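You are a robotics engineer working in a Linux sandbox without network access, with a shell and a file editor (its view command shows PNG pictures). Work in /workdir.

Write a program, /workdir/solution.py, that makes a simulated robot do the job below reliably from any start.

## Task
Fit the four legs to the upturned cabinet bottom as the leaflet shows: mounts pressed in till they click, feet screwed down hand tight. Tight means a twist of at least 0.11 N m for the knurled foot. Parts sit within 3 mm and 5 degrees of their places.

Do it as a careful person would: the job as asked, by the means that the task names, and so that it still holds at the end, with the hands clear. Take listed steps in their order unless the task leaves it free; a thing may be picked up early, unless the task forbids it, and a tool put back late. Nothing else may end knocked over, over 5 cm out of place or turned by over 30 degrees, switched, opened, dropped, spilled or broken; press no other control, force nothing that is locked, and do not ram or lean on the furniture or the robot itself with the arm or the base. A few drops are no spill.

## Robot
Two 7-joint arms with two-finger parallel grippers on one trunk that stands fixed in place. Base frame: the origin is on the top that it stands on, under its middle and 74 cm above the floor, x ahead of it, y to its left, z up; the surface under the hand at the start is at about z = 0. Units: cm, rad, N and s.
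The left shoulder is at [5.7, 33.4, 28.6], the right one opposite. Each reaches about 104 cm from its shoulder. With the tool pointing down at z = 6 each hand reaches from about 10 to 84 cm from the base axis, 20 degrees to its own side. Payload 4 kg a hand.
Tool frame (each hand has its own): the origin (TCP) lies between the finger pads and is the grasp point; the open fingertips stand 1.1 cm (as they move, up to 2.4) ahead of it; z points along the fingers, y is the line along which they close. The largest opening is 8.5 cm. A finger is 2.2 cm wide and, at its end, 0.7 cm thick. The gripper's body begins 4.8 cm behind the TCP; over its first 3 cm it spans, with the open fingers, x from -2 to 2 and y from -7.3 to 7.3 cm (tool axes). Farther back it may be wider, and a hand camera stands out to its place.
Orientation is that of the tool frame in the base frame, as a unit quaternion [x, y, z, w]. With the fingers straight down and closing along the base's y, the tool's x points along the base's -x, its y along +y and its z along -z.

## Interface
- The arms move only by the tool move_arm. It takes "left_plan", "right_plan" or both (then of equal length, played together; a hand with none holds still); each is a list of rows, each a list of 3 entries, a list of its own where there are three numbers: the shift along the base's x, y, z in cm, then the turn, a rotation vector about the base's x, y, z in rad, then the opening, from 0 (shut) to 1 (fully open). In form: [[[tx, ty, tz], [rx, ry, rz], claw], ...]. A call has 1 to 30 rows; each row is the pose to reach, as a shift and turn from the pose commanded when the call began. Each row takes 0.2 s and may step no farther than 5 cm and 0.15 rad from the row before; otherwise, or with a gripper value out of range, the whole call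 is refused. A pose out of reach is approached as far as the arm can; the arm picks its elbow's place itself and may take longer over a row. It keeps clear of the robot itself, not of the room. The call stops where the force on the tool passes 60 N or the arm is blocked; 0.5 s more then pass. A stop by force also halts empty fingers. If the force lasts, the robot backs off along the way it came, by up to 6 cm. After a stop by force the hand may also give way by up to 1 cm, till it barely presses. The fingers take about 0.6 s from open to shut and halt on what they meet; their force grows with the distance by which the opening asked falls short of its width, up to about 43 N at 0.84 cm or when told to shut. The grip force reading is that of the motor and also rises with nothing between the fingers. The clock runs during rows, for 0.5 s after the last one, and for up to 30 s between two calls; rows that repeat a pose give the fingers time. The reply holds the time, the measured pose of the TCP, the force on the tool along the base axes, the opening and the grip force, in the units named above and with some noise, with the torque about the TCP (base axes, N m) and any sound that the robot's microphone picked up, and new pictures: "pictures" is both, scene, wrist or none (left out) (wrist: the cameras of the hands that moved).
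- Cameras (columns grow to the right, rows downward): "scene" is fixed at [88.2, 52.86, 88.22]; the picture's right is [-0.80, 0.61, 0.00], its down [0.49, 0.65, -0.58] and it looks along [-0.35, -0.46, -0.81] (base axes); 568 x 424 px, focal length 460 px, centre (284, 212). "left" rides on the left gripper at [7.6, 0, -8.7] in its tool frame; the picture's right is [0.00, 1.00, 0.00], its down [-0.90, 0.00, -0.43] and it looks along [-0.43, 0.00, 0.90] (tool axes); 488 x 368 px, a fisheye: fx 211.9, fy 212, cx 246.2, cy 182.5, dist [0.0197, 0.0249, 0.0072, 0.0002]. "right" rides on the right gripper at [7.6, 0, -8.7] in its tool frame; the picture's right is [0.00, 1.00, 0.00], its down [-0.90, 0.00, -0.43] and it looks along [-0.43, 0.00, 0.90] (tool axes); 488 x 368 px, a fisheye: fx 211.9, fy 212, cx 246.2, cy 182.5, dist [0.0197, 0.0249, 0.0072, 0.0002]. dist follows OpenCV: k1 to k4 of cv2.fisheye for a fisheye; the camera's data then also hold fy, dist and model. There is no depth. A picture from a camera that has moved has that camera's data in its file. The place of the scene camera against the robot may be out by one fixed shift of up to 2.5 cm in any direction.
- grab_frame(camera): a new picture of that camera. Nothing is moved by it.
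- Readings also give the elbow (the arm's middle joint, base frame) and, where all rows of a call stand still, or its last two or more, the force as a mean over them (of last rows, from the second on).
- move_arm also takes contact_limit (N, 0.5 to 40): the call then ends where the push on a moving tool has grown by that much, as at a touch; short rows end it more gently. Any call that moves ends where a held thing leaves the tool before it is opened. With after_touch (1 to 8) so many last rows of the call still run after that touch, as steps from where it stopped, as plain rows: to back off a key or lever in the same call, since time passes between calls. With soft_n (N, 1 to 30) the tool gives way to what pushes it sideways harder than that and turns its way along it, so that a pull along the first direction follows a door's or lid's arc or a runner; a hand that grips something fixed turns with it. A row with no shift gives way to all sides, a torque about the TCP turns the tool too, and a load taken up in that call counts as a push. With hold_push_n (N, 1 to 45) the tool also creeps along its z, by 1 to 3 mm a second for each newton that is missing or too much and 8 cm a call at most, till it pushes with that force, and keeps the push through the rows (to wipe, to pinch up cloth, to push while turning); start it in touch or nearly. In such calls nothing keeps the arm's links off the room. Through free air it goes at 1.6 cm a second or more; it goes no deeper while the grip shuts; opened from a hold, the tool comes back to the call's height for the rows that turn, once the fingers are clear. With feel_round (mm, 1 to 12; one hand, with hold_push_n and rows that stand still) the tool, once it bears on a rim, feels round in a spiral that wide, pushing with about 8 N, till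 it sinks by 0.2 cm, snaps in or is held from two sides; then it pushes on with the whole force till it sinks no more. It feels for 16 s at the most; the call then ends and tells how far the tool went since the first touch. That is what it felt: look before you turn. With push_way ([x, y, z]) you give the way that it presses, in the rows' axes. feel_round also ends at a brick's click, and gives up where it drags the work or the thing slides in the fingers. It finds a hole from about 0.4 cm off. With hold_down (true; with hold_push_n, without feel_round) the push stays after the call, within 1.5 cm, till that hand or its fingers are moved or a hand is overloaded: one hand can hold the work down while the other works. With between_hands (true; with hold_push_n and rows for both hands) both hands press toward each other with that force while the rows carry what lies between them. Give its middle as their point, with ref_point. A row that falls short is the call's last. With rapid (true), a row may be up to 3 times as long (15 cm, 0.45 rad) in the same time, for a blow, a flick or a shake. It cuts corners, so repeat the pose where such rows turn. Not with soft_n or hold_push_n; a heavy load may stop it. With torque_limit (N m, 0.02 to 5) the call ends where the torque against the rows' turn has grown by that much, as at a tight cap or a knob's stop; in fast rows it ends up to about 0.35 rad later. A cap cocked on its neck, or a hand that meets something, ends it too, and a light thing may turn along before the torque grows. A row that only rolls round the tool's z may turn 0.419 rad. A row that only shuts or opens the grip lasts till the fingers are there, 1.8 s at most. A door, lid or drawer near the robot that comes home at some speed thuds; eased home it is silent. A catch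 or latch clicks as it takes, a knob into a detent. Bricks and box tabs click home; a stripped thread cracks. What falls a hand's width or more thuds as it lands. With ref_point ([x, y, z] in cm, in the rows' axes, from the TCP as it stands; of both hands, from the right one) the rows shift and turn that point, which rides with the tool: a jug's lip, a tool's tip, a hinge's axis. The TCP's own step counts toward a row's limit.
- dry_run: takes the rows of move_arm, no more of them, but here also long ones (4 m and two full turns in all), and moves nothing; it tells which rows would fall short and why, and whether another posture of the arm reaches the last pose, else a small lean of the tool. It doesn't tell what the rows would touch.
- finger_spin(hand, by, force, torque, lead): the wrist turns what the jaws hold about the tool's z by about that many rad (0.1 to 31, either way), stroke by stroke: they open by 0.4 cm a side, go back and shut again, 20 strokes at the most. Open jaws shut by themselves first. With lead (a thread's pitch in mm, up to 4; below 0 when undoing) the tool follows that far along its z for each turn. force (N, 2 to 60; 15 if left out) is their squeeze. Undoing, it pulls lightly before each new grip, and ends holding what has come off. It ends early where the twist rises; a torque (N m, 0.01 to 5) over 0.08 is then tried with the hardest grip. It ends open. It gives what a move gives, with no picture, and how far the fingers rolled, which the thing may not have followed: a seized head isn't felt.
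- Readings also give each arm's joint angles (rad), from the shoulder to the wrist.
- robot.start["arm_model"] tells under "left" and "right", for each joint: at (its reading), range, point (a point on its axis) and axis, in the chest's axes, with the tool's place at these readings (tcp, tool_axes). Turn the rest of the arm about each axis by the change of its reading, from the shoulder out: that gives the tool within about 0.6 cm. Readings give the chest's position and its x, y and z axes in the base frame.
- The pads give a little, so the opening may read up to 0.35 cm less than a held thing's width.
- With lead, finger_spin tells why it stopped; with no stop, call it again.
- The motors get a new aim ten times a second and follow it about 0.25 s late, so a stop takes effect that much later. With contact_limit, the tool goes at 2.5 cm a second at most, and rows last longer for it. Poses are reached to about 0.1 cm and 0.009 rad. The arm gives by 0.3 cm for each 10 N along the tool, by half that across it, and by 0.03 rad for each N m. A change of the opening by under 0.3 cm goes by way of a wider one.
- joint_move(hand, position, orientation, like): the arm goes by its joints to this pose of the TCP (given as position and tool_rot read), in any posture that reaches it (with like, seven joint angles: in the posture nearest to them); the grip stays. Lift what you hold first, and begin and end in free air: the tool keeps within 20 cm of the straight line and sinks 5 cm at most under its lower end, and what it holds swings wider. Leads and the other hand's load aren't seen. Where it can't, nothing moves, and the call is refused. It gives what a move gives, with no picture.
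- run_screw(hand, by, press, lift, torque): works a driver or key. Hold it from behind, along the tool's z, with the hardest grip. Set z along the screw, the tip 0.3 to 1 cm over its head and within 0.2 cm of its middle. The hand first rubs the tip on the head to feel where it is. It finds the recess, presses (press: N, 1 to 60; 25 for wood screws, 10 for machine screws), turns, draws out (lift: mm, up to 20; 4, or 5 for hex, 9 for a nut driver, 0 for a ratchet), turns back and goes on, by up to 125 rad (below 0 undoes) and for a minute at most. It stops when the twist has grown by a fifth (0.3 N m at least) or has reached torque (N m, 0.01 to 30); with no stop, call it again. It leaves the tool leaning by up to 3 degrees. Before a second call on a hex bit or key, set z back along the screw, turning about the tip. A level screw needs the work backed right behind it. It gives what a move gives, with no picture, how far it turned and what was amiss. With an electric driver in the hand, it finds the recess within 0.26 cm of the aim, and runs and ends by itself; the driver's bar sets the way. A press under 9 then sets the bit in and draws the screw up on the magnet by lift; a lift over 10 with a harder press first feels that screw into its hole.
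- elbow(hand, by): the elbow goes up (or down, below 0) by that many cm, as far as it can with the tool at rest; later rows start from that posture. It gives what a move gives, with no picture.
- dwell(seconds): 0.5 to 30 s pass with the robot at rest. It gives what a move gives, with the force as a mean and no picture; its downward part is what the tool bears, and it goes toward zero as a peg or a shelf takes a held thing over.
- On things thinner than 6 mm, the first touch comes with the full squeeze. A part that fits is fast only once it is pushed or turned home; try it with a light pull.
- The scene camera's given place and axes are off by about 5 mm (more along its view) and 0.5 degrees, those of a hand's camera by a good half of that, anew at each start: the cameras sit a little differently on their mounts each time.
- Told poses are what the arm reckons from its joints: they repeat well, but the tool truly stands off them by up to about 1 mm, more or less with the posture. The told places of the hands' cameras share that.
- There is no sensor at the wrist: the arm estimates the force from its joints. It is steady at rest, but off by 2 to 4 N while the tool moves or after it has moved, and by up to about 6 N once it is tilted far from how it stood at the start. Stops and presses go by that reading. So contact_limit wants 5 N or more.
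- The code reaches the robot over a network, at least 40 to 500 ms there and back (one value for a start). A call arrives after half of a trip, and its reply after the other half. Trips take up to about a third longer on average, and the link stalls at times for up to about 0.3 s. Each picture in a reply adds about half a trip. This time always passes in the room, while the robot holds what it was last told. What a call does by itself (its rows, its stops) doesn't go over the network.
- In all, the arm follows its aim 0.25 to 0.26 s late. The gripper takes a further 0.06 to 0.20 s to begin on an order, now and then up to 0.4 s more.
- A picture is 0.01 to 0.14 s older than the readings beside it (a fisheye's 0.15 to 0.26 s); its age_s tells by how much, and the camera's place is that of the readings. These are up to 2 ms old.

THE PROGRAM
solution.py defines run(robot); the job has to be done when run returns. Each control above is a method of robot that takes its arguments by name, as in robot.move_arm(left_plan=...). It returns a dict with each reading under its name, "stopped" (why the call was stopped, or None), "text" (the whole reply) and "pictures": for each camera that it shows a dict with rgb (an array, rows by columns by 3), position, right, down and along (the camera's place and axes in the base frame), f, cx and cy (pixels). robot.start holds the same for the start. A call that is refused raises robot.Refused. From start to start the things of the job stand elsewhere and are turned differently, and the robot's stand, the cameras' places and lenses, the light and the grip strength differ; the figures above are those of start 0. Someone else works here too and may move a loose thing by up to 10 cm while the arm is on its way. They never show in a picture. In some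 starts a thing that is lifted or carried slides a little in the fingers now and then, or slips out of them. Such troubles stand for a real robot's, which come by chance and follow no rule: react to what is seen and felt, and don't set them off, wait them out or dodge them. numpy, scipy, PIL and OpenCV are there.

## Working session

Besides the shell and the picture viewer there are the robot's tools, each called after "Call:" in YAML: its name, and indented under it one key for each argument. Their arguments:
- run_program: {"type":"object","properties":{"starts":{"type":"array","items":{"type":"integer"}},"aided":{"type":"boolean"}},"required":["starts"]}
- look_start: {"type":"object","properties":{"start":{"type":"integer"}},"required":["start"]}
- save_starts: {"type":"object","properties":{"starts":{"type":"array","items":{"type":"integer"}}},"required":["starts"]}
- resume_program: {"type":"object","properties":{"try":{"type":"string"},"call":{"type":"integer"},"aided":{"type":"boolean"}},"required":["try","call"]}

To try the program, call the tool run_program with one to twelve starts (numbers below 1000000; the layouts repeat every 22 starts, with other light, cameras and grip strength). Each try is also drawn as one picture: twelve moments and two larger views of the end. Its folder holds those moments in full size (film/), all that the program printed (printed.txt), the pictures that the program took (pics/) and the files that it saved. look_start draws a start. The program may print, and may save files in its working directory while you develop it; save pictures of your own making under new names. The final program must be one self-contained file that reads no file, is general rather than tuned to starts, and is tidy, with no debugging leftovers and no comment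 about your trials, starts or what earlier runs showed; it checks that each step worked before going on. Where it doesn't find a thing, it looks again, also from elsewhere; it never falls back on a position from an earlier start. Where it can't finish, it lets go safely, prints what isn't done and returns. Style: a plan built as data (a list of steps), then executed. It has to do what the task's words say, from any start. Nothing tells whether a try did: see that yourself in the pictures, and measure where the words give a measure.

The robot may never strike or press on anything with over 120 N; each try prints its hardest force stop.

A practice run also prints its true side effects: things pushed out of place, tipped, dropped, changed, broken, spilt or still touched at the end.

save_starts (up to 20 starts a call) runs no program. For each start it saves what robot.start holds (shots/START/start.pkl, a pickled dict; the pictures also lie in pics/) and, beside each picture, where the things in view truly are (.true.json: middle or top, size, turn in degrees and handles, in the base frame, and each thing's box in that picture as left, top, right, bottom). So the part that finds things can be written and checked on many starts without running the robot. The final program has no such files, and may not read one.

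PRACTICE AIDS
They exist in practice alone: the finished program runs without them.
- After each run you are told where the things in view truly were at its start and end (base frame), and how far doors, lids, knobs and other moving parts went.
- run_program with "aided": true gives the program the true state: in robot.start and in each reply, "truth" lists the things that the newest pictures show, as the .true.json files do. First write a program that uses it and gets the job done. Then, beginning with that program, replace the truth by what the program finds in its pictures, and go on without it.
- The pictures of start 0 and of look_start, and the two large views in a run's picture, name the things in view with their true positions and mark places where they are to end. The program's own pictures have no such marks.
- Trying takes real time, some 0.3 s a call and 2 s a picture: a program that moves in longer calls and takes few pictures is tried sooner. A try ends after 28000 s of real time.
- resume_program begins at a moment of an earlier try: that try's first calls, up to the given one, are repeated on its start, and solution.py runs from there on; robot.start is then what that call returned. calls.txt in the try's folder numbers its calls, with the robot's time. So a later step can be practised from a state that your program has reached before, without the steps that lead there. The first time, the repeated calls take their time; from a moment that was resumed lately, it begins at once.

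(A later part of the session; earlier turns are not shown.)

```bash
cd /workdir && sed -n 1,230p src/7_job.py
```

```text
# ---------------------------------------------------------------- the job

# Poses of the tool to look from, as: ahead of a place, to the hand's own side of it, height, turn, lean about y.
PANEL_LOOKS = [(0, 0, 22, 0, 0), (3, 0, 16, 0, -0.25), (0, 4, 18, 1.5, 0), (-2, 2, 20, 3.0, 0)]
SURVEY_LOOKS = [(6, 4, 22, 3.0, -0.1), (7, 22, 22, 3.0, 0), (7, 38, 22, 3.0, 0), (-6, 36, 24, 1.6, 0),
                (-10, 42, 24, 0.3, 0.2), (-10, 24, 24, 0.2, 0.2), (7, 18, 23, 0.1, 0), (7, 38, 23, 0.3, 0)]
CLOSE_LOOKS = [(3, 6, 19, 0.5, 0), (0, -3, 19, 1.6, 0), (-2, 5, 19, 3.0, 0), (2, 2, 19, 4.4, 0)]
STATION_LOOKS = [(0, 0, 22, turn, 0) for turn in (0.5, 2.5, 4.5)]

# Round the panel's middle: the corners of the bench, and the places that a survey sees poorly.
BENCH_CORNERS = np.array([[-42, -47], [25, 49]])
BLIND_SPOTS = np.array([[-33, -29], [-33, 29], [-30, 42], [-30, -41]])

LOOSE, TIGHT = 0.06, 0.18   # N m; tight is the 0.11 asked for and a margin for the reading's noise
STALL = 0.02                # rad; what a stroke turns by the give of arm and pads alone


class Job:
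    def __init__(self, robot):
        self.robot = robot
        self.hands = [Hand(robot, 'right', -1), Hand(robot, 'left', 1)]
        self.bench = Bench()
        self.vain_grips = []    # poses of the tool at which a pick came to nothing

    # ------------------------------------------------------------ getting about

    def route(self, hand, goal, width=None, then=()):
        """Stops to the goal, if there is a clear way and the arm can follow it and go on from there."""
        stops = find_route(hand, self.bench, hand.tool, goal, body_points(width or hand.width, hand.load))
        return stops if stops and hand.can_go([*stops, *then]) else None

    def go(self, hand, *goals):
        """Go to the first of the goals to which there is a way."""
        for goal in goals:
            stops = self.route(hand, goal)
            if stops:
                return hand.move(*stops)
        raise Trouble(f'the {hand.name} hand has no clear way')

    def go_aside(self, hand, position):
        """Go to a place off the work, with the wrist at ease if it can be."""
        self.go(hand, *[rolled(hand.upright(position), turn) for turn in (0, 2, -2)], pose(position, hand.tool[:3, :3]))

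    def park(self, hand):
        place = np.array([46, self.bench.panel[1, 3] + 47 * hand.side, 29])
        if np.linalg.norm(hand.tool[:3, 3] - place) > 8:
            self.go_aside(hand, place)

    def straighten(self, hand):
        """Unwind an arm high up before its shoulder, where that swings the hand least."""
        for x, z in ((37, 40), (34, 43)):
            if hand.is_wound_up():
                self.go_aside(hand, [x, hand.shoulder[1], z])
                hand.unwind()

    def take_turn(self, hand):
        """Get the other arm out of this one's way, and this one ready."""
        for other in self.hands:
            if other is not hand:
                self.park(other)
        self.straighten(hand)

    def hand_for(self, point):
        return self.hands[int(point[1] > self.bench.panel[1, 3])]

    # ------------------------------------------------------------ looking

    def look_round(self, hand, place, looks):
        """Views from those of the looks round the place that the hand can get to."""
        self.take_turn(hand)
        views = []
        for ahead, aside, z, turn, lean in looks:
            axes = rot([0, lean, 0]) @ rot_z(turn * hand.side) @ DOWN
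            stops = self.route(hand, pose([place[0] + ahead, place[1] + aside * hand.side, z], axes), FULL_OPENING)
            if stops:
                hand.claw = 1.0
                hand.move(*stops)
                views.append(hand.look())
        return views

    def locate_panel(self):
        """Find the panel by its outline, which is coarse: a known pose is kept unless the panel has been moved."""
        bench = self.bench
        for hand in self.hands:
            for looks in ([(0, 0, 25, 0.1, 0)], [(0, 14, 28, 0.3, 0), (0, -8, 26, 0.3, 0), (4, 0, 25, 3.0, 0)]):
                panel, quality = find_panel(self.look_round(hand, bench.panel[:2, 3], looks))
                if quality > 0.5:
                    if level_distance(panel, bench.panel) > 0.8 or abs(heading(panel) - heading(bench.panel)) > 0.04:
                        bench.panel = panel
                    return
        raise Trouble('the panel is not to be seen')

    def get_bearings(self):
        """Find the panel, set both cameras right by its holes, and find the leaflet and the parts."""
        bench, views = self.bench, []
        self.locate_panel()
        for hand in self.hands:
            own = self.look_round(hand, bench.panel[:2, 3], PANEL_LOOKS + SURVEY_LOOKS)
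            panel, hand.mounting, holes = fit_holes(own, bench.panel, hand.mounting)
            if holes < 20:
                raise Trouble('too few holes are to be seen in the panel')
            bench.panel = pose(panel[:3, 3], rot_z(heading(panel)))
            views += own
        bench.board = shifted(bench.panel, -PANEL_TOP * UP)
        self.take_full_stock(views)

    def survey(self):
        self.locate_panel()
        middle = self.bench.board[:2, 3]
        self.take_full_stock([view for hand in self.hands for view in self.look_round(hand, middle, SURVEY_LOOKS)])

    def take_full_stock(self, views):
        """Find the leaflet and the loose parts; as long as one is missing, look closer where it may be."""
        bench, middle = self.bench, self.bench.board[:2, 3]
        bench.leaflet = find_leaflet(views, bench.board)[0]
        spots = self.take_stock(views, *(middle + BENCH_CORNERS))
        doubtful = [part.frame[:3, 3] for part in bench.loose if part.quality < SURE]
        for spot in doubtful + spots[:6] + list(middle + BLIND_SPOTS):
            if bench.missing():
                self.look_closer(spot)

    def take_stock(self, views, low, high):
        """Bring the loose parts between two corners up to date, and tell the grey spots that none explains."""
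        bench = self.bench
        for part in list(bench.loose):
            middle = part.frame[:3, 3]
            near = best_views(views, middle, 4)
            if len(near) > 1 and np.all((low < middle[:2]) & (middle[:2] < high)):
                bench.loose.remove(part)
                fit = polish(refine(part.kind, part.frame, near, others=bench.parts()), near, bench.parts())
                if fit.quality > SURE:
                    bench.loose.append(fit)
        parts, spots = find_parts(views, low, high, bench.parts(), bench.in_scenery)
        bench.loose += parts
        return spots

    def look_closer(self, spot):
        """Look at a place from several sides, leaning if it is very near or far, and take what is there into stock."""
        lean = math.atan2(np.clip(spot[0], 42, 58) - spot[0], 48)
        looks = [(ahead + z * math.sin(lean), aside, z * math.cos(lean), turn, lean)
                 for ahead, aside, z, turn, _ in CLOSE_LOOKS]
        low, high = self.bench.board[:2, 3] + BENCH_CORNERS
        views = self.look_round(self.hand_for(spot), spot, looks)
        self.take_stock(views, np.maximum(spot[:2] - 9, low), np.minimum(spot[:2] + 9, high))

    def measure_load(self, hand, view, thorough=False):
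        """Bring the held part's pose in the hand up to date; it may have slid or swung between the pads."""
        kind, others, slack = hand.load.kind, self.bench.parts(), (0.3, 0.3, 0.3, 0.1, 0.1, 0.3)
        fit = refine(kind, view.tool @ hand.load.frame, [view], others=others, slack=slack)
        if fit.quality < 0.55:
            starts = [view.tool @ pose([x, 0, z], rot([0, swing, 0])) @ hand.load.frame
                      for x in (-0.7, 0, 0.7) for z in (-0.5, 0.5, 1.5) for swing in (-0.3, 0, 0.3)]
            fits = [fit] + [refine(kind, start, [view], others=others) for start in starts]
            fit = max(fits, key=lambda part: part.evidence)
        if thorough:
            fit = polish(fit, [view], others, slack=slack)
        if fit.quality < LIKELY:
            raise Trouble(f'the {kind.name} does not sit well in the hand')
        hand.load.frame = np.linalg.inv(view.tool) @ fit.frame

    def measure_base(self, kind, number, view):
        """The pose of what takes the part at a station, as the view shows it."""
        base = self.bench.base(kind, number)
        if kind is MOUNT:
            one, other = (find_hole(view, apply(base, [side * PEG_SPAN, 0, 0]), 1.3) for side in (-1, 1))
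            if one is None or other is None or abs(np.linalg.norm(other - one) - 2 * PEG_SPAN) > 0.2:
                raise Trouble('the holes are not where they were')
            return pose((one + other) / 2, rot_z(math.atan2(other[1] - one[1], other[0] - one[0])))
        fit = refine(BELOW[kind], base, [view], (9, 6, 4, 3, 2, 2), self.bench.parts([(BELOW[kind], number)]),
                     slack=(1, 1, 0.02, 0.003, 0.003, 0.1 if kind is LEG else 0.003))
        if fit.quality < 0.5:
            raise Trouble(f'the {fit.kind.name} is not where it was')
        return fit.frame

    def see_fitted(self, hand, kind, number):
        """The pose of a leg or foot at its station, seen from here or else from round about; None if it isn't in."""
        bench = self.bench
        seat, others = bench.fitted_part(kind, number).frame, bench.parts([(kind, number)])
        depths = (0, THREAD_LENGTH / 2, THREAD_LENGTH) if kind is FOOT else (0,)
        for again in (False, True):
            views = self.look_round(hand, seat[:2, 3], STATION_LOOKS) if again else [hand.look()]
            fits = [refine(kind, shifted(seat, -depth * UP), views, others=others, slack=(0.3, 0.3, 0.4, 0.03, 0.03, 0.05))
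                    for depth in depths]
            fit = max(fits, key=lambda part: part.evidence)
            if fit.quality > 0.5 and level_distance(fit.frame, seat) < 0.45 and fit.frame[2, 3] < seat[2, 3] + 0.45:
                return fit.frame
        return None

    # ------------------------------------------------------------ taking and leaving parts

    def reach_for(self, kind, number):
        """Bring a hand to just behind a hold on a loose part of this kind, a near and sure one if it can be."""
        def reluctance(part):
            return (sum(distance(tool, part.frame) < 5 for tool in self.vain_grips), part.quality < SURE,
                    distance(part.frame, bench.panel) > 10, distance(part.frame, bench.station(number)))

        bench = self.bench
        for part in sorted((part for part in bench.loose if part.kind is kind), key=reluctance):
            for hand, hold, stands in hold_plans(self.hands, bench, part, number):
                tool, opened = hold.tool_at(part.frame), hold.width + FINGER_ROOM
                if any(distance(tool, vain) < 2 and np.trace(tool[:3, :3].T @ vain[:3, :3]) > 2.9 for vain in self.vain_grips):
                    continue
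                self.take_turn(hand)
                stops = self.route(hand, backed(tool, STAND_OFF), opened, then=[tool, shifted(tool, 11 * UP)])
                if stops:
                    hand.claw = opened / FULL_OPENING
                    hand.move(*stops)
                    return hand, part, hold, stands
        raise Trouble(f'no loose {kind.name} is to be seen that a hand can take')

    def pick(self, hand, part, hold):
        """Make sure that the part is still there, grip it and lift it."""
        kind, view = part.kind, hand.look()
        self.bench.loose.remove(part)
        self.vain_grips.append(hold.tool_at(part.frame))
        others = self.bench.parts()
        there = refine(kind, part.frame, [view], others=others, slack=(0.1, 0.1, 0.1, 0.05, 0.05, 0.3))
        if there.quality < LIKELY or distance(there.frame, part.frame) > 0.7:
            raise Trouble(f'the {kind.name} is no longer where it was')
        tool = hold.tool_at(matched(polish(there, [view, *part.views[:3]], others).frame, part.frame))
        hand.move(backed(tool, STAND_OFF))
        if hand.feel(tool, 10) and distance(hand.tool, tool) > 0.3:
            raise Trouble(f'the fingers met something on the way to the {kind.name}')
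        hand.set_fingers(0)
        if abs(hand.width - hold.width) > 0.45:
            raise Trouble(f'the fingers missed the {kind.name}')
        if hand.feel(shifted(hand.tool, 4 * UP), 20) and hand.width > hold.width - 0.45:
            raise Trouble(f'the {kind.name} is caught on something')
        hand.load = replace(hold)
        hand.check_load()
```

```bash
cd /workdir && sed -n 230,460p src/7_job.py; cat dev/hook.py; cat dev/sum.sh; cat dev/off.py; cat dev/t5.py; ls dev runs | head -150
```

```text
        hand.check_load()
        self.vain_grips.pop()

    def let_go(self, hand):
        hand.load = None
        hand.set_fingers(hand.width + FINGER_ROOM)
        hand.move(backed(hand.tool, STAND_OFF), step=1.5)
        hand.move(shifted(hand.tool, 2 * UP))

    def put_down(self, hand, stands=None):
        """Leave the held part on the best of the stands that the hand can serve, and tell where."""
        load = hand.load
        stands = stands or self.bench.stands(load, math.inf)
        for home, tool in itertools.islice(placings(hand, self.bench.solids(), stands, load), 60):
            stops = self.route(hand, shifted(tool, 4 * UP), then=[tool, backed(tool, STAND_OFF)])
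            if stops:
                break
        else:
            raise Trouble(f'there is no room to put the {load.kind.name} down')
        hand.move(*stops)
        try:
            self.measure_load(hand, hand.look())
            tool = load.tool_at(home if load.kind is MOUNT and tilt(home) > 0.1 else matched(home, hand.tool @ load.frame))
            hand.move(shifted(tool, 1.5 * UP))
        except Trouble:
            if not hand.load:
                raise
        hand.feel(shifted(tool, -0.15 * UP), 7, 0.15)
        self.let_go(hand)
        return home[:3, 3]

    def carry_to_station(self, hand, number):
        """Take the held part beside its station, with a look at it over the bare panel; tell whether there is a way."""
        for middle, onward, tool in deliveries(hand, self.bench, hand.load, number):
            stops = self.route(hand, middle, then=[*onward, tool, shifted(tool, -hand.load.kind.entry * UP)])
            if stops:
                hand.move(*stops)
                self.measure_load(hand, hand.look(), thorough=True)
                hand.move(*onward)
                return True
        return False

    def insert(self, hand, number):
        """Line the held part up with its seat by sight, put it in and let go."""
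        load, kind, beside = hand.load, hand.load.kind, hand.tool
        for misses in range(4):
            view = hand.look()
            self.measure_load(hand, view, thorough=misses > 0)
            held = hand.tool @ load.frame
            seat = max(seats(kind, self.measure_base(kind, number, view)), key=lambda seat: seat[:3, 0] @ held[:3, 0])
            seat = seat if kind.symmetry else matched(seat, held)
            tool = load.tool_at(seat)
            hand.move(shifted(tool, (kind.entry + 2.5) * UP))
            hand.settle(shifted(tool, (kind.entry + 0.6) * UP))
            if self.press_in(hand, seat, search=misses > 0):
                self.bench.fitted[kind, number] = np.linalg.inv(self.bench.panel) @ seat
                return self.let_go(hand)
            hand.move(shifted(tool, (kind.entry + 3) * UP), beside, step=1.5)
        raise Trouble(f'the {kind.name} does not go in')

    def press_in(self, hand, seat, search):
        """Lower the held part into its seat, and tell whether it is home: a mount has to click."""
        def proud():
            return (hand.tool @ hand.load.frame)[2, 3] - seat[2, 3]

        kind, hand.latched = hand.load.kind, None
        hand.feel(shifted(hand.tool, -(proud() + 0.6) * UP), 8, 0.25)
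        if search and proud() > 0.6 * kind.entry:
            hand.play([hand.tool] * 3, hold_push_n=10, feel_round=3, push_way=[0, 0, -1])
        if kind is not MOUNT:
            return proud() < 0.4
        for force in (15, 28):
            if not hand.latched and proud() < 0.7 * kind.entry:
                hand.feel(shifted(hand.tool, -(proud() + 0.04 * force) * UP), force, 0.15)
        return hand.latched

    # ------------------------------------------------------------ screwing

    def spin(self, hand):
        """Spin the foot down with a light grip, and tell whether it has begun to resist."""
        reply = self.robot.finger_spin(hand=hand.name, by=28, force=5, torque=0.06, lead=10 * THREAD_PITCH)
        return bool(hand.read(reply)['stopped'])

    def tighten(self, hand):
        """Turn the foot on by a few degrees. Gives the turn, and the twist borne: the reading's drop at letting go."""
        hand.set_fingers(0)
        before = heading(hand.tool)
        hand.play([rolled(hand.tool, 0.003 * row) for row in range(1, 31)], torque_limit=0.2)
        hand.play([hand.tool] * 3)
        turn, loaded = wrap(before - heading(hand.tool)), hand.twist
        hand.set_fingers(hand.width + 1)
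        return turn, loaded - hand.twist

    def turn_till_tight(self, hand, loose):
        """Turn the foot till it goes no farther, and give the twist that it bore.

        The last bit goes slowly, since a hard twist unlatches the mount."""
        strokes, hand.latched = [], True
        for _ in range(40):
            if loose:
                strokes = []
                if not any(self.spin(hand) for _ in range(3)):
                    break
            strokes.append(self.tighten(hand))
            turns, twists = np.transpose(strokes)
            borne = np.sort(twists)[-3:].mean()
            if not hand.latched:
                self.latch_again(hand)
                hand.set_fingers(hand.width + 1)
            if len(strokes) >= 6 and turns[-6:].mean() < STALL and borne >= TIGHT:
                return borne
            loose = len(strokes) >= 4 and turns[-3:].min() > 0.08 and twists[-4:].mean() < LOOSE
        raise Trouble('the foot does not come tight')

    def latch_again(self, hand):
        hand.set_fingers(0)
        for force in (15, 28):
            if not hand.latched:
                hand.feel(shifted(hand.tool, -0.05 * force * UP), force, 0.15)
        if not hand.latched:
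            raise Trouble('the mount has popped out and does not click again')

    # ------------------------------------------------------------ the steps

    def fit(self, kind, number):
        """Fit a part at a station; one that can't go there as it is held is left on the panel and taken anew."""
        bench = self.bench
        if (kind, number) in bench.fitted:
            if kind is MOUNT or self.see_fitted(self.hand_for(bench.station(number)[:3, 3]), kind, number) is not None:
                return
            del bench.fitted[kind, number]
            self.survey()
        for _ in range(6):
            hand, part, hold, stands = self.reach_for(kind, number)
            self.pick(hand, part, hold)
            if stands is None and self.carry_to_station(hand, number):
                self.insert(hand, number)
                if kind is not MOUNT and self.see_fitted(hand, kind, number) is None:
                    raise Trouble(f'the {kind.name} did not stay in its place')
                return
            self.look_closer(self.put_down(hand, stands))
        raise Trouble(f'the {kind.name} does not come to lie so that it can be fitted')

    def screw_down(self, number):
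        seat = self.bench.fitted_part(FOOT, number).frame[:3, 3]
        hand, home = self.hand_for(seat), seat[2] - THREAD_LENGTH
        hold = hold_at(FOOT, FOOT_WIDTH, hand.upright(seat)[:3, :3], FOOT_RIM)
        above = hold.tool_at(pose(seat + STAND_OFF * UP))
        self.take_turn(hand)
        hand.claw = (FOOT_WIDTH + FINGER_ROOM) / FULL_OPENING
        self.go(hand, above)
        foot = self.see_fitted(hand, FOOT, number)
        if foot is None:
            raise Trouble('the foot is not on its leg')
        if distance(hand.tool, above) > 1:
            self.go(hand, above)
        tool = hold.tool_at(pose(foot[:3, 3]))
        hand.move(shifted(tool, 2 * UP))
        hand.settle(tool)
        twist = self.turn_till_tight(hand, loose=foot[2, 3] > home + 0.3)
        self.let_go(hand)
        foot = self.see_fitted(hand, FOOT, number)
        if foot is None or foot[2, 3] > home + 0.45:
            raise Trouble('the foot has not gone all the way down')
        self.bench.fitted[FOOT, number] = shifted(self.bench.fitted[FOOT, number], -THREAD_LENGTH * UP)
        print(f'Foot {number + 1} is down and bore a twist of {twist:.2f} N m.')

    def clear_hands(self):
        for hand in self.hands:
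            self.park(hand)

    def empty_hands(self):
        """Put down what is held, and draw the hands back from the bench."""
        for hand in self.hands:
            if hand.load and hand.still_holds():
                hand.feel(shifted(hand.tool, 3 * UP), 20)
                self.put_down(hand)
            elif hand.tool[2, 3] < 16:
                if hand.claw == 0:
                    hand.set_fingers(hand.width + FINGER_ROOM)
                hand.feel(backed(hand.tool, STAND_OFF), 20)

    def recover(self):
        self.empty_hands()
        if self.bench.board is not None:
            self.survey()

    def lower_loads(self):
        """What could not be put down on the panel is lowered till it touches, and left there."""
        for hand in self.hands:
            if hand.load:
                hand.feel(shifted(hand.tool, -hand.tool[2, 3] * UP), 7)
                self.let_go(hand)


def make_plan():
    """The steps, each as its name and its calls."""
    numbers = range(len(STATIONS))
    return ([('find the panel and the parts', [(Job.get_bearings,)])]
            + [(f'press in mount {k + 1}', [(Job.fit, MOUNT, k)]) for k in numbers]
            + [(f'put in leg {k + 1}', [(Job.fit, LEG, k)]) for k in numbers]
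            + [(f'screw on foot {k + 1}', [(Job.fit, FOOT, k), (Job.screw_down, k)]) for k in numbers]
            + [('take the hands away', [(Job.clear_hands,)])])


def attempt(job, name, calls):
    """Make the calls, and tell whether all went well. Whatever goes wrong, the robot must get to let go."""
    try:
        for action, *arguments in calls:
            action(job, *arguments)
        return True
    except Exception as trouble:
        print(f'{name}: {trouble}')
        return False


def run(robot):
    job, plan = Job(robot), make_plan()
    for index, (name, calls) in enumerate(plan):
        if not attempt(job, name, calls) and not any(attempt(job, name, [(Job.recover,), *calls]) for _ in range(6)):
            for action in (Job.empty_hands, Job.lower_loads, Job.clear_hands):
                attempt(job, 'let go', [(action,)])
            print('Not done: ' + '; '.join(name for name, _ in plan[index:]))
            return
    print('All four legs are fitted.')


# ======== development hook (not part of the final program)
import pickle, time, traceback
np.set_printoptions(precision=2, suppress=True, linewidth=200)
_LOG = open('log.txt', 'w'); _VIEWS = []; _Q = []; _S = dict(clock=0, truth=[], n=0)
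_NAMES = {'mount': 'leg mount', 'leg': 'cabinet leg', 'foot': 'knurled foot'}
def _say(*a): print('%6.1f #%d' % (_S['clock'], _S['n']), *a, file=_LOG, flush=True)
class _Proxy:
    def __init__(s, r): s.r = r; s.start = r.start; s.Refused = r.Refused
    def __getattr__(s, name):
        def call(**kw):
            r = getattr(s.r, name)(**kw); _S['n'] += 1
            if r.get('truth'): _S['truth'] = r['truth']
            _S['clock'] = r.get('clock', _S['clock'])
            extra = [l[:230] for l in r['text'].split('\n') if not l.startswith(('left_', 'right_', 'chest', 'clock', 'left joints', 'right joints', 'every row', 'pictures', 'left:', 'right:')) and l.strip()]
            h = kw.get('hand') or ('left' if 'left_plan' in kw else 'right')
            opts = {k: v for k, v in kw.items() if not k.endswith('_plan') and k != 'pictures'}
            if name != 'dry_run': _Q.append((_S['n'], h, r[h + '_position'], r[h + '_tool_rot'], r[h + '_joint angles'], r[h + '_elbow']))
            if name == 'dry_run':
                if extra: _say('    dry', [extra[0].replace('(1 is at the shoulder)', '').replace('hand would fall short', '')[:150]], 'q', [q for q in _Q if q[1] == h][-1:] and [q for q in _Q if q[1] == h][-1][4])
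            elif extra or opts or r['stopped']: _say('    ', name, opts, r[h + '_position'], 'F', r[h + '_wrist_force'], 'Mz', r[h + '_moment'][2], 'op', r[h + '_opening'], extra)
            for k, p in (r.get('pictures') or {}).items(): _S['pic'] = p; _S['hand'] = k
            return r
        return call
def _err(kind, f):
    T = [t for t in _S['truth'] if t['name'] == _NAMES[kind.name]]
    s = '%s %s yaw %.1f tilt %.1f' % (kind.name, f[:3, 3], math.degrees(heading(f)), math.degrees(tilt(f)))
    if not T: return s
    t = min(T, key=lambda t: np.linalg.norm(f[:3, 3] - t['centre']))
    return s + ' | err %s yaw %.1f tilt %.1f' % (f[:3, 3] - t['centre'], math.degrees(wrap(heading(f) - math.radians(t['yaw']), 2 * math.pi / (kind.symmetry or 1e4))), math.degrees(tilt(f)) - t['tilt'])
def _wrap(cls, name, after=None, before=None):
    f = getattr(cls, name)
    def g(*a, **k):
        if before: before(*a, **k)
        r = f(*a, **k)
        if after: after(r, *a, **k)
        return r
    setattr(cls, name, g)
def _looked(v, hand):
    v.n = len(_VIEWS)
    _VIEWS.append(dict(pic={**_S['pic'], 'rgb': cv2.imencode('.png', _S['pic']['rgb'])[1]}, tool=hand.tool, width=hand.width, hand=hand.name, mounting=hand.mounting, truth=_S['truth'], call=_S['n'],
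                       load=hand.load and (hand.load.kind.name, hand.load.frame.copy()), parts=[(p.kind.name, p.frame) for p in _S['job'].bench.parts()]))
_wrap(Hand, 'look', _looked)
_wrap(Job, '__init__', lambda r, job, robot: _S.update(job=job))
def _stock(r, job, views, low, high):
    full = high[0] - low[0] > 30
    _say('STOCK' if full else 'closer', 'views', views and (views[0].n, views[-1].n), 'panel', job.bench.panel[:3, 3], 'leaflet', job.bench.leaflet[:2, 3], 'spots', np.array(r)[:, :2].round().tolist() if r else 0)
    for p in job.bench.loose:
        if np.all((low < p.frame[:2, 3]) & (p.frame[:2, 3] < high)): _say('    st', _err(p.kind, p.frame), 'q %.2f' % p.quality)
_wrap(Job, 'take_stock', _stock)
_wrap(Job, 'reach_for', lambda r, job, kind, n: _say('PICK', r[0].name, n, 'direct' if r[3] is None else 'via stand', _err(kind, r[1].frame)))
_wrap(Job, 'pick', lambda r, job, hand, part, grip: _say('  picked lean %.0f turn %.1f' % (np.degrees(np.linalg.norm(hand.split(hand.tool)[0])), hand.split(hand.tool)[1]), 'op', hand.width, 'load', hand.load.frame[:3, 3], 'pitch %.0f' % np.degrees(hand.load.pitch), 'q', hand.joints))
_refine = refine
def refine(*a, **k):
    p = _refine(*a, **k); _S['q'] = p.quality; _S['fit'] = p; return p
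_polish = polish
def polish(*a, **k):
    p = _polish(*a, **k); _S['q'] = p.quality; return p
def _moved(hand):
    d = np.linalg.inv(_S['before']) @ hand.load.frame
    return 'moved %.2f %s' % (np.linalg.norm(d[:3, 3]), np.degrees(rotvec(d[:3, :3])).round())
_wrap(Job, 'measure_load', lambda r, job, hand, view, **k: _say('  v%d load' % view.n, _moved(hand), 'op', hand.width, 'q %.2f' % _S['q'], _err(hand.load.kind, view.tool @ hand.load.frame)),
      lambda job, hand, view, **k: _S.update(before=hand.load.frame.copy()))
_wrap(Job, 'measure_base', lambda r, job, kind, n, view: _say('  v%d base' % view.n, 'q %.2f' % _S['q'], _err(BELOW[kind], r) if kind in BELOW else (r[:3, 3], round(math.degrees(heading(r)), 1))))
_wrap(Job, 'press_in', lambda r, job, hand, seat, search: _say('  PRESSED' if r else '  MISSED', hand.load.kind.name, 'search', search, 'proud %.2f' % ((hand.tool @ hand.load.frame)[2, 3] - seat[2, 3]), hand.latched))
_wrap(Job, 'see_fitted', lambda r, job, hand, kind, n: _say('  INPLACE', r is not None, 'q %.2f' % _S['q'], *(() if r is None else ('off', r[:3, 3] - job.bench.fitted_part(kind, n).frame[:3, 3], _err(kind, r)))))
_wrap(Hand, 'unwind', lambda r, hand: _say('UNWOUND', hand.name, hand.joints), lambda hand: _say('UNWIND', hand.name, hand.joints))
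_wrap(Job, 'carry_to_station', lambda r, job, hand, n: r or _say('NOCARRY', hand.name, hand.joints))
_attempt = attempt
def attempt(job, name, calls):
    def guard(action):
        def g(*a):
            try: action(*a)
            except Trouble: raise
            except Exception: _say('CRASH'); traceback.print_exc(file=_LOG); raise
        return g
    return _attempt(job, name, [(guard(c[0]), *c[1:]) for c in calls])
_find_leaflet = find_leaflet
def find_leaflet(*a):
    r = _find_leaflet(*a); _say('leaflet q %.2f' % r[1]); return r
_find_panel = find_panel
def find_panel(*a):
    r = _find_panel(*a); _say('panel q %.2f' % r[1], r[0][:3, 3], '%.1f' % math.degrees(heading(r[0]))); return r
_wrap(Job, 'tighten', lambda r, job, hand: _say('  TWIST %.2f' % r[1], '%.3f' % r[0], hand.latched))
for _n in ('put_down', 'screw_down', 'recover', 'survey', 'latch_again', 'lower_loads'): _wrap(Job, _n, None, lambda *a, _n=_n, **k: _say(_n.upper()))
_ti = Trouble.__init__
Trouble.__init__ = lambda s, text: (_ti(s, text), _say('TROUBLE', text, 'q %.2f' % _S.get('q', 0), 'v%d' % (len(_VIEWS) - 1)))[0]
_run = run
def run(robot):
    t = time.time()
    try: _run(_Proxy(robot))
    except Exception: traceback.print_exc(file=_LOG); raise
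    finally:
        _say('END real %.0f cpu %.0f' % (time.time() - t, time.process_time()))
        pickle.dump(_VIEWS, open('views.pkl', 'wb')); pickle.dump(_Q, open('joints.pkl', 'wb'))
#!/bin/bash
# short digest of a batch
for d in runs/$1_*; do echo "== $d $(tail -1 $d/log.txt | sed 's/ \+/ /g') | strokes $(grep -c TWIST $d/log.txt)"; grep -E "TROUBLE|CRASH|NOCARRY|UNWOUND|MISSED|INPLACE False|heard: (pop|thud|crack)|LATCH|via stand|moved ([1-9]|0\.[6-9])" $d/log.txt | sed 's/ \+/ /g' | cut -c1-${2:-150} | awk '{k=$3" "$4" "$5" "$6" "$7" "$8; if (k!=p) print; p=k}'; done
import glob, pickle, sys, time, os
sys.path.insert(0, '/workdir/dev')
from mont import mont
for f in sorted(glob.glob('/workdir/src/[0-9]_*.py')):
    exec(compile(open(f).read(), f, 'exec'))
np.set_printoptions(precision=2, suppress=True, linewidth=170)
KIND = {k.name: k for k in KINDS}
NAMES = {'leg mount': MOUNT, 'cabinet leg': LEG, 'knurled foot': FOOT}
class Fake:
    class Refused(Exception): pass
    def __init__(s, n=0): s.start = pickle.load(open(f'/workdir/shots/{n}/start.pkl', 'rb'))
def views_of(run):
    out = []
    for i, l in enumerate(pickle.load(open(run + '/views.pkl', 'rb'))):
        pic = dict(l['pic']); pic['rgb'] = cv2.imdecode(pic['rgb'], -1)
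        v = View(pic, l['tool'], round(l['width'], 1), l['mounting']); v.rgb = pic['rgb']; v.log = l; v.n = i; v.hand = l['hand']
        out.append(v)
    last = {v.hand: v.log['mounting'] for v in out}
    for v in out: v.mount(last[v.hand])
    return out
def overlay(view, parts, centre, half=45, scale=4):
    c = np.round(view.project(centre)).astype(int)
    M = np.array([[scale, 0, (half - c[0]) * scale], [0, scale, (half - c[1]) * scale]], float)
    im = cv2.warpAffine(view.rgb, M, (2 * half * scale,) * 2, flags=cv2.INTER_CUBIC)
    im = (255 * (im / 255.0) ** 0.7).astype(np.uint8)
    for k, f in parts:
        e = eye_in(f, view)
        for rows, col in ((k.silhouette(e), (0, 255, 0)), (k.seen_marks(e), (255, 0, 0))):
            for p in view.project(apply(f, rows[:, 0])):
                cv2.circle(im, tuple(np.round((M[:, :2] @ p + M[:, 2]) * 4).astype(int)), 4, col, -1, cv2.LINE_AA, 2)
    return im
exec(open('/workdir/dev/off.py').read())
import re, collections
def bench_of(run, vi=-1, n=12):
    V = pickle.load(open(run + '/views.pkl', 'rb'))
    line = [l for l in open(run + '/log.txt') if 'STOCK' in l][0]
    p = [float(x) for x in re.search(r'panel \[([^\]]*)\]', line).group(1).split()]
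    l = [float(x) for x in re.search(r'leaflet \[([^\]]*)\]', line).group(1).split()]
    job = Job(Fake(n)); b = job.bench
    b.panel = pose(p); b.board = shifted(b.panel, -PANEL_TOP * UP); b.leaflet = pose([*l, 0])
    for k, f in V[vi]['parts']:
        st = [i for i in range(4) if np.linalg.norm((b.station(i) - f)[:2, 3]) < 1]
        if st: b.fitted[KIND[k], st[0]] = np.linalg.inv(b.panel) @ f
        else: b.loose.append(Part(KIND[k], f, 0.9))
    return job, b
if __name__ == '__main__':
  for run in ('runs/016_start106', 'runs/016_start112', 'runs/016_start113'):
    job, b = bench_of(run)
    part = [p for p in b.loose if tilt(p.frame) > 0.8][0]
    print(run, part.kind.name, part.frame[:3, 3], part.frame[:3, 2], b.leaflet[:2, 3], len(b.fitted))
    h = job.hand_for(part.frame[:3, 3]); around = b.solids([part])
    why = collections.Counter()
    for grip, pitch, cost in grips(part.kind):
        tool = part.frame @ grip
        lean = angle_between(tool[:3, 2], -UP)
        if lean < 1.15 and abs(tool[2, 1]) < 0.65:
            g1 = arm_room(h, around, [backed(tool, back) for back in (0, 2.5, STAND_OFF)], body_points(part.kind.width + FINGER_ROOM))
            g2 = arm_room(h, around, [shifted(tool, z * UP) for z in (0, 3, 7, 11)], body_points(part.kind.width))
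            ok = None
            if g1 > .2 and g2 > .2 and h.off_middle(tool) < 2.7: ok = any(placings(h, around, b.stands(part.kind, 0.1), Part(part.kind, np.linalg.inv(grip))))
            why[round(np.degrees(pitch)), 'reach' if min(g1, g2) < -8 else 'hit' if min(g1, g2) < .2 else 'turn' if h.off_middle(tool) > 2.7 else ok] += 1
    print(sorted(why.items(), key=str))
dev:
base.py
cal.pkl
cal0.py
cal_0.pkl
cov.py
e1.py
e2.py
e3.py
e4.py
e5.py
e6.py
e7.py
e8.py
e9.py
hook.py
lib.py
mont.py
off.py
src_v1
src_v2
src_v3
sum.sh
survey.pkl
t1.py
t10.py
t11.py
t12.py
t13.py
t2.py
t3.py
t4.py
t5.py
t6.py
t7.py
t8.py
t9.py
t_cal.py
t_dim.py
t_dims.py
t_g.py
t_jig.py
t_jig2.py
t_leaf.py
t_mask.py
t_ov.py
t_plate.py
t_survey.py
t_tint.py
x1.py
x2.py

runs:
003_start2
004_start12
005_start0
006_start0
007_start0
008_start0
009_start0
010_start0
011_start0
011_start12
011_start18
011_start2
011_start3
011_start6
012_start23
012_start26
012_start27
012_start29
012_start30
012_start32
012_start33
012_start35
012_start36
012_start41
012_start43
012_start47
013_start0
014_start100
014_start101
015_start101
016_start100
016_start102
016_start103
016_start104
016_start105
016_start106
016_start107
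016_start108
016_start109
016_start110
016_start112
016_start113
017_start104
019_start104
020_start1
020_start102
020_start104
020_start106
020_start11
020_start112
020_start113
020_start4
020_start5009
020_start6
021_start6
022_start6
023_start6
024_start22
024_start225
024_start227
024_start228
024_start229
024_start230
024_start232
024_start233
024_start234
024_start237
024_start239
024_start240
```

View /workdir/start0/pics/000_scene.png

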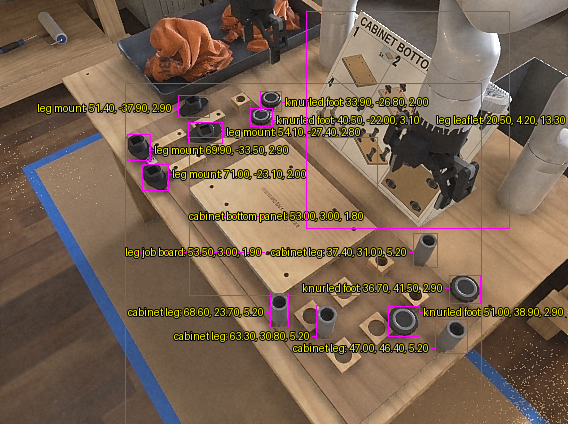

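```bash
cd /workdir && cp -r src dev/src_v4 && bash dev/sum.sh 024 130 | head -120; ls runs/024_start237
```

```text
== runs/024_start22 2045.4 #768 END real 1973 cpu 102 | strokes 59
 74.1 #47 UNWOUND left [0.38, -0.024, 0.36, 1.581, 0.009, 1.58, 0.283]
 296.3 #152 move_arm {} [55.88, -7.94, 15.3] F [-1.7, 1.0, 0.1] Mz 0.02 op 0.0 ['heard: thud', 'stopped in row 12 (right hand): th
 296.3 #152 TROUBLE the mount slipped out of the right hand q 0.85 v34
 526.8 #269 MISSED leg search False proud 1.74 None
 940.3 #415 TROUBLE the foot is no longer where it was q 0.07 v78
1953.5 #725 move_arm {'torque_limit': 0.2} [43.92, 14.19, 13.89] F [-0.2, 0.4, 1.6] Mz 0.13 op 5.27 ['heard: pop', 'stopped in row
1956.7 #727 LATCH_AGAIN
== runs/024_start225 3128.9 #1187 END real 2956 cpu 643 | strokes 37
 529.3 #259 move_arm {} [51.81, -20.06, 17.33] F [0.4, 2.6, -0.2] Mz 0.01 op 0.0 ['heard: thud', 'stopped in row 17 (right hand): 
 529.3 #259 TROUBLE the foot slipped out of the right hand q 0.88 v53
 535.8 #261 move_arm {} [53.05, -7.21, 24.95] F [0.0, 0.9, 2.0] Mz -0.11 op 8.51 ['heard: thud, thud']
 702.7 #331 TROUBLE the foot is no longer where it was q 0.07 v75
 846.8 #391 PICK right 0 via stand foot [ 31.75 -46.08 4.55] yaw 5.9 tilt 179.4 | err [0.05 0.02 2.55] yaw 0.0 tilt 179.4
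 854.9 #395 TROUBLE the fingers missed the foot q 0.87 v93
1032.9 #471 PICK left 0 via stand foot [49.96 25.1 3. ] yaw -5.8 tilt 178.3 | err [0.06 0.1 0.1 ] yaw -0.0 tilt -1.7
1634.9 #631 move_arm {'torque_limit': 0.2} [62.18, 4.3, 14.11] F [-0.2, 1.0, 1.4] Mz 0.02 op 5.24 ['heard: pop', 'stopped in row 2
1638.2 #633 LATCH_AGAIN
1688.1 #653 move_arm {'torque_limit': 0.2} [62.2, 4.32, 14.22] F [-0.6, 1.1, 0.4] Mz 0.03 op 5.37 ['heard: pop', 'stopped in row 2
1691.4 #655 LATCH_AGAIN
1706.1 #660 move_arm {'torque_limit': 0.2} [62.22, 4.2, 14.25] F [-0.9, 0.6, 1.9] Mz 0.11 op 5.39 ['heard: pop', 'stopped in row 2
1709.5 #662 LATCH_AGAIN
1735.4 #671 move_arm {'torque_limit': 0.2} [62.26, 4.06, 14.32] F [-1.6, 0.0, 2.1] Mz 0.05 op 5.39 ['heard: pop', 'stopped in row 
1738.9 #673 LATCH_AGAIN
1909.0 #732 PICK right 2 via stand foot [ 31.76 -46.06 4.58] yaw 4.8 tilt 178.8 | err [0.06 0.04 2.58] yaw 0.0 tilt 178.8
1917.0 #736 TROUBLE the fingers missed the foot q 0.74 v133
2115.6 #808 PICK right 2 via stand foot [ 31.78 -46.06 4.59] yaw 6.4 tilt 178.6 | err [0.08 0.04 2.59] yaw 0.0 tilt 178.6
2124.0 #812 TROUBLE the fingers missed the foot q 0.84 v155
2139.3 #817 UNWOUND right [-0.222, -0.005, -0.201, 1.569, -0.003, 1.58, 0.316]
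2329.3 #886 PICK right 2 via stand foot [ 31.76 -46.06 4.61] yaw 6.3 tilt 178.6 | err [0.06 0.04 2.61] yaw -0.0 tilt 178.6
2330.5 #887 TROUBLE the foot is no longer where it was q 0.40 v177
2523.9 #957 PICK right 2 via stand foot [ 31.79 -46.05 4.6 ] yaw 6.2 tilt 178.7 | err [0.09 0.05 2.6 ] yaw 0.0 tilt 178.7
2525.1 #958 TROUBLE the foot is no longer where it was q 0.34 v199
2715.1 #1028 PICK right 2 via stand foot [ 31.78 -46.05 4.57] yaw 6.3 tilt 178.9 | err [0.08 0.05 2.57] yaw -0.0 tilt 178.9
2723.2 #1032 TROUBLE the fingers missed the foot q 0.78 v221
2909.9 #1103 PICK right 2 via stand foot [ 31.78 -46.06 4.57] yaw 6.5 tilt 178.9 | err [0.08 0.04 2.57] yaw -0.0 tilt 178.9
2918.2 #1107 TROUBLE the fingers missed the foot q 0.78 v243
3110.4 #1179 PICK right 2 via stand foot [ 31.77 -46.06 4.58] yaw 4.6 tilt 178.7 | err [0.07 0.04 2.58] yaw 0.0 tilt 178.7
3118.3 #1183 TROUBLE the fingers missed the foot q 0.85 v265
== runs/024_start227 1762.0 #634 END real 1766 cpu 54 | strokes 61
 413.8 #216 v46 load moved 1.85 [0. 0. 0.] op 3.28 q 0.65 leg [50.53 5.12 10.82] yaw 0.3 tilt 0.6 | err [-0.17 0.02 -0.08] yaw 0.3
== runs/024_start228 1452.1 #581 END real 1516 cpu 51 | strokes 47
== runs/024_start229  608.0 #323 END real 751 cpu 51 | strokes 0
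 204.8 #112 v29 load moved 0.70 [ 0. 0. -0.] op 4.0 q 0.93 mount [49.65 -1.93 11.94] yaw 90.3 tilt 0.0 | err [-0.05 0.07 0.14] yaw
 328.9 #180 MISSED leg search False proud 1.87 None
 358.7 #188 MISSED leg search True proud 2.08 None
 414.1 #216 MISSED leg search False proud 1.76 None
 552.9 #287 MISSED foot search False proud 0.42 None
 556.7 #289 TROUBLE the leg is not where it was q 0.18 v59
 563.8 #293 TROUBLE the right arm fell short q 0.18 v59
== runs/024_start230 1617.0 #591 END real 1637 cpu 51 | strokes 50
== runs/024_start232 2166.0 #853 END real 2070 cpu 118 | strokes 54
 187.5 #104 PICK right 1 via stand mount [ 73.59 -33.11 2.15] yaw 83.7 tilt 101.7 | err [ 0.09 0.09 -0.25] yaw -0.3 tilt -0.3
 259.5 #142 v35 load moved 0.82 [-0. -0. -0.] op 4.0 q 0.93 mount [49.63 -6.8 11.89] yaw 90.1 tilt 0.5 | err [0.03 0.1 0.09] yaw 0
 374.3 #206 v44 load moved 2.04 [13. 4. 53.] op 3.29 q 0.69 leg [49.98 -3.85 11.02] yaw 52.5 tilt 13.1 | err [-0.72 0.85 -0.28] ya
 385.3 #212 MISSED leg search False proud 1.87 None
 416.0 #220 MISSED leg search True proud 1.87 None
 445.7 #228 MISSED leg search True proud 2.01 None
 475.1 #236 MISSED leg search True proud 1.94 None
 478.1 #237 TROUBLE the leg does not go in q 0.97 v48
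 624.9 #314 v68 load moved 0.64 [-0. 1. 3.] op 3.29 q 0.59 leg [50.75 -9.25 12.06] yaw 93.6 tilt 1.1 | err [-0.05 0.05 -0.14] yaw 
 636.5 #321 MISSED leg search False proud 1.79 None
 684.6 #345 v73 load moved 0.76 [ 1. -0. 1.] op 3.29 q 0.62 leg [50.67 -4.47 11.96] yaw 91.5 tilt 0.7 | err [-0.03 0.13 -0.04] yaw
 694.8 #351 MISSED leg search False proud 1.84 None
1726.9 #697 TROUBLE the foot slipped out of the left hand q 0.94 v103
1849.2 #754 PICK left 3 via stand foot [51.28 18.89 3.6 ] yaw 6.3 tilt 163.1 | err [0.08 0.09 0. ] yaw 0.0 tilt 1.1
1919.8 #789 v128 load moved 0.60 [-3. 1. 18.] op 5.22 q 0.92 foot [50.37 -4.15 16.59] yaw -102.1 tilt 2.6 | err [0.07 0.05 0.09] y
== runs/024_start233 2775.5 #1209 END real 2668 cpu 124 | strokes 137
 309.9 #189 MISSED leg search False proud 2.57 None
 331.1 #197 MISSED leg search True proud 0.54 None
 342.4 #204 MISSED leg search True proud 0.48 None
 353.7 #211 MISSED leg search True proud 0.51 None
 356.6 #212 TROUBLE the leg does not go in q 0.97 v46
 484.9 #287 v66 load moved 1.16 [ 0. -0. 89.] op 3.28 q 0.68 leg [49.74 -2.87 11.44] yaw 179.1 tilt 0.6 | err [ 0.04 0.03 -0.06] y
 521.7 #310 v70 load moved 1.39 [ 0. 0. -2.] op 3.28 q 0.75 leg [51.97 1.12 11.24] yaw -1.4 tilt 0.6 | err [-0.03 0.12 -0.06] yaw 
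1204.1 #543 move_arm {'torque_limit': 0.2} [62.19, 9.36, 13.99] F [-2.1, -1.3, 0.6] Mz 0.14 op 5.41 ['heard: pop', 'stopped in row
1206.7 #545 LATCH_AGAIN
1217.7 #549 move_arm {'torque_limit': 0.2} [62.19, 9.35, 14.03] F [-0.6, -2.5, 0.3] Mz 0.09 op 5.41 ['heard: pop', 'stopped in row
1220.4 #551 LATCH_AGAIN
1742.2 #707 move_arm {'torque_limit': 0.2} [43.91, 9.22, 13.69] F [1.0, -3.2, -0.2] Mz 0.02 op 5.31 ['heard: pop', 'stopped in row
1744.9 #709 LATCH_AGAIN
2073.6 #856 TROUBLE the foot does not come tight q 0.77 v103
== runs/024_start234 1527.8 #624 END real 1543 cpu 48 | strokes 50
 217.0 #139 MISSED mount search False proud 1.05 None
 235.2 #151 PICK right 3 via stand mount [ 69. -38.18 2.26] yaw 92.5 tilt 103.6 | err [ 0.1 -0.08 -0.14] yaw 0.5 tilt -0.4
== runs/024_start237 3031.5 #1593 END real 2835 cpu 624 | strokes 0
 138.8 #88 TROUBLE the fingers missed the mount q 0.90 v25
 388.4 #234 move_arm {} [58.33, 14.86, 18.64] F [0.3, -0.2, -1.3] Mz -0.03 op 0.0 ['heard: thud, thud', 'stopped in row 7 (left ha
 388.4 #234 TROUBLE the leg slipped out of the left hand q 0.84 v55
 848.5 #482 TROUBLE no loose leg is to be seen that a hand can take q 0.85 v123
== runs/024_start239 3372.8 #1618 END real 3124 cpu 471 | strokes 34
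 180.8 #111 v29 load moved 1.00 [-0. 0. -0.] op 4.0 q 0.92 mount [49.68 2.97 11.71] yaw 90.3 tilt 0.3 | err [-0.12 -0.03 0.01] yaw
 292.6 #179 MISSED leg search False proud 1.85 None
 327.1 #200 v43 load moved 1.16 [-0. -2. 0.] op 3.28 q 0.69 leg [52.05 6.13 11.42] yaw 90.3 tilt 1.8 | err [-0.05 0.03 0.02] yaw 0
1223.1 #501 PICK left 3 via stand foot [34.57 29.91 1.79] yaw -93.8 tilt 58.5 | err [-0.03 0.01 -0.11] yaw -0.0 tilt -1.5
1236.4 #508 TROUBLE the foot slipped out of the left hand q 0.77 v72
1598.3 #694 TROUBLE no loose foot is to be seen that a hand can take q 0.16 v127
== runs/024_start240 1766.7 #646 END real 1804 cpu 50 | strokes 61
 293.5 #159 MISSED mount search False proud 1.31 None
 343.8 #187 MISSED leg search False proud 1.66 None
calls.txt
film
film.png
joints.pkl
log.txt
pics
printed.txt
solution.py
views.pkl
```

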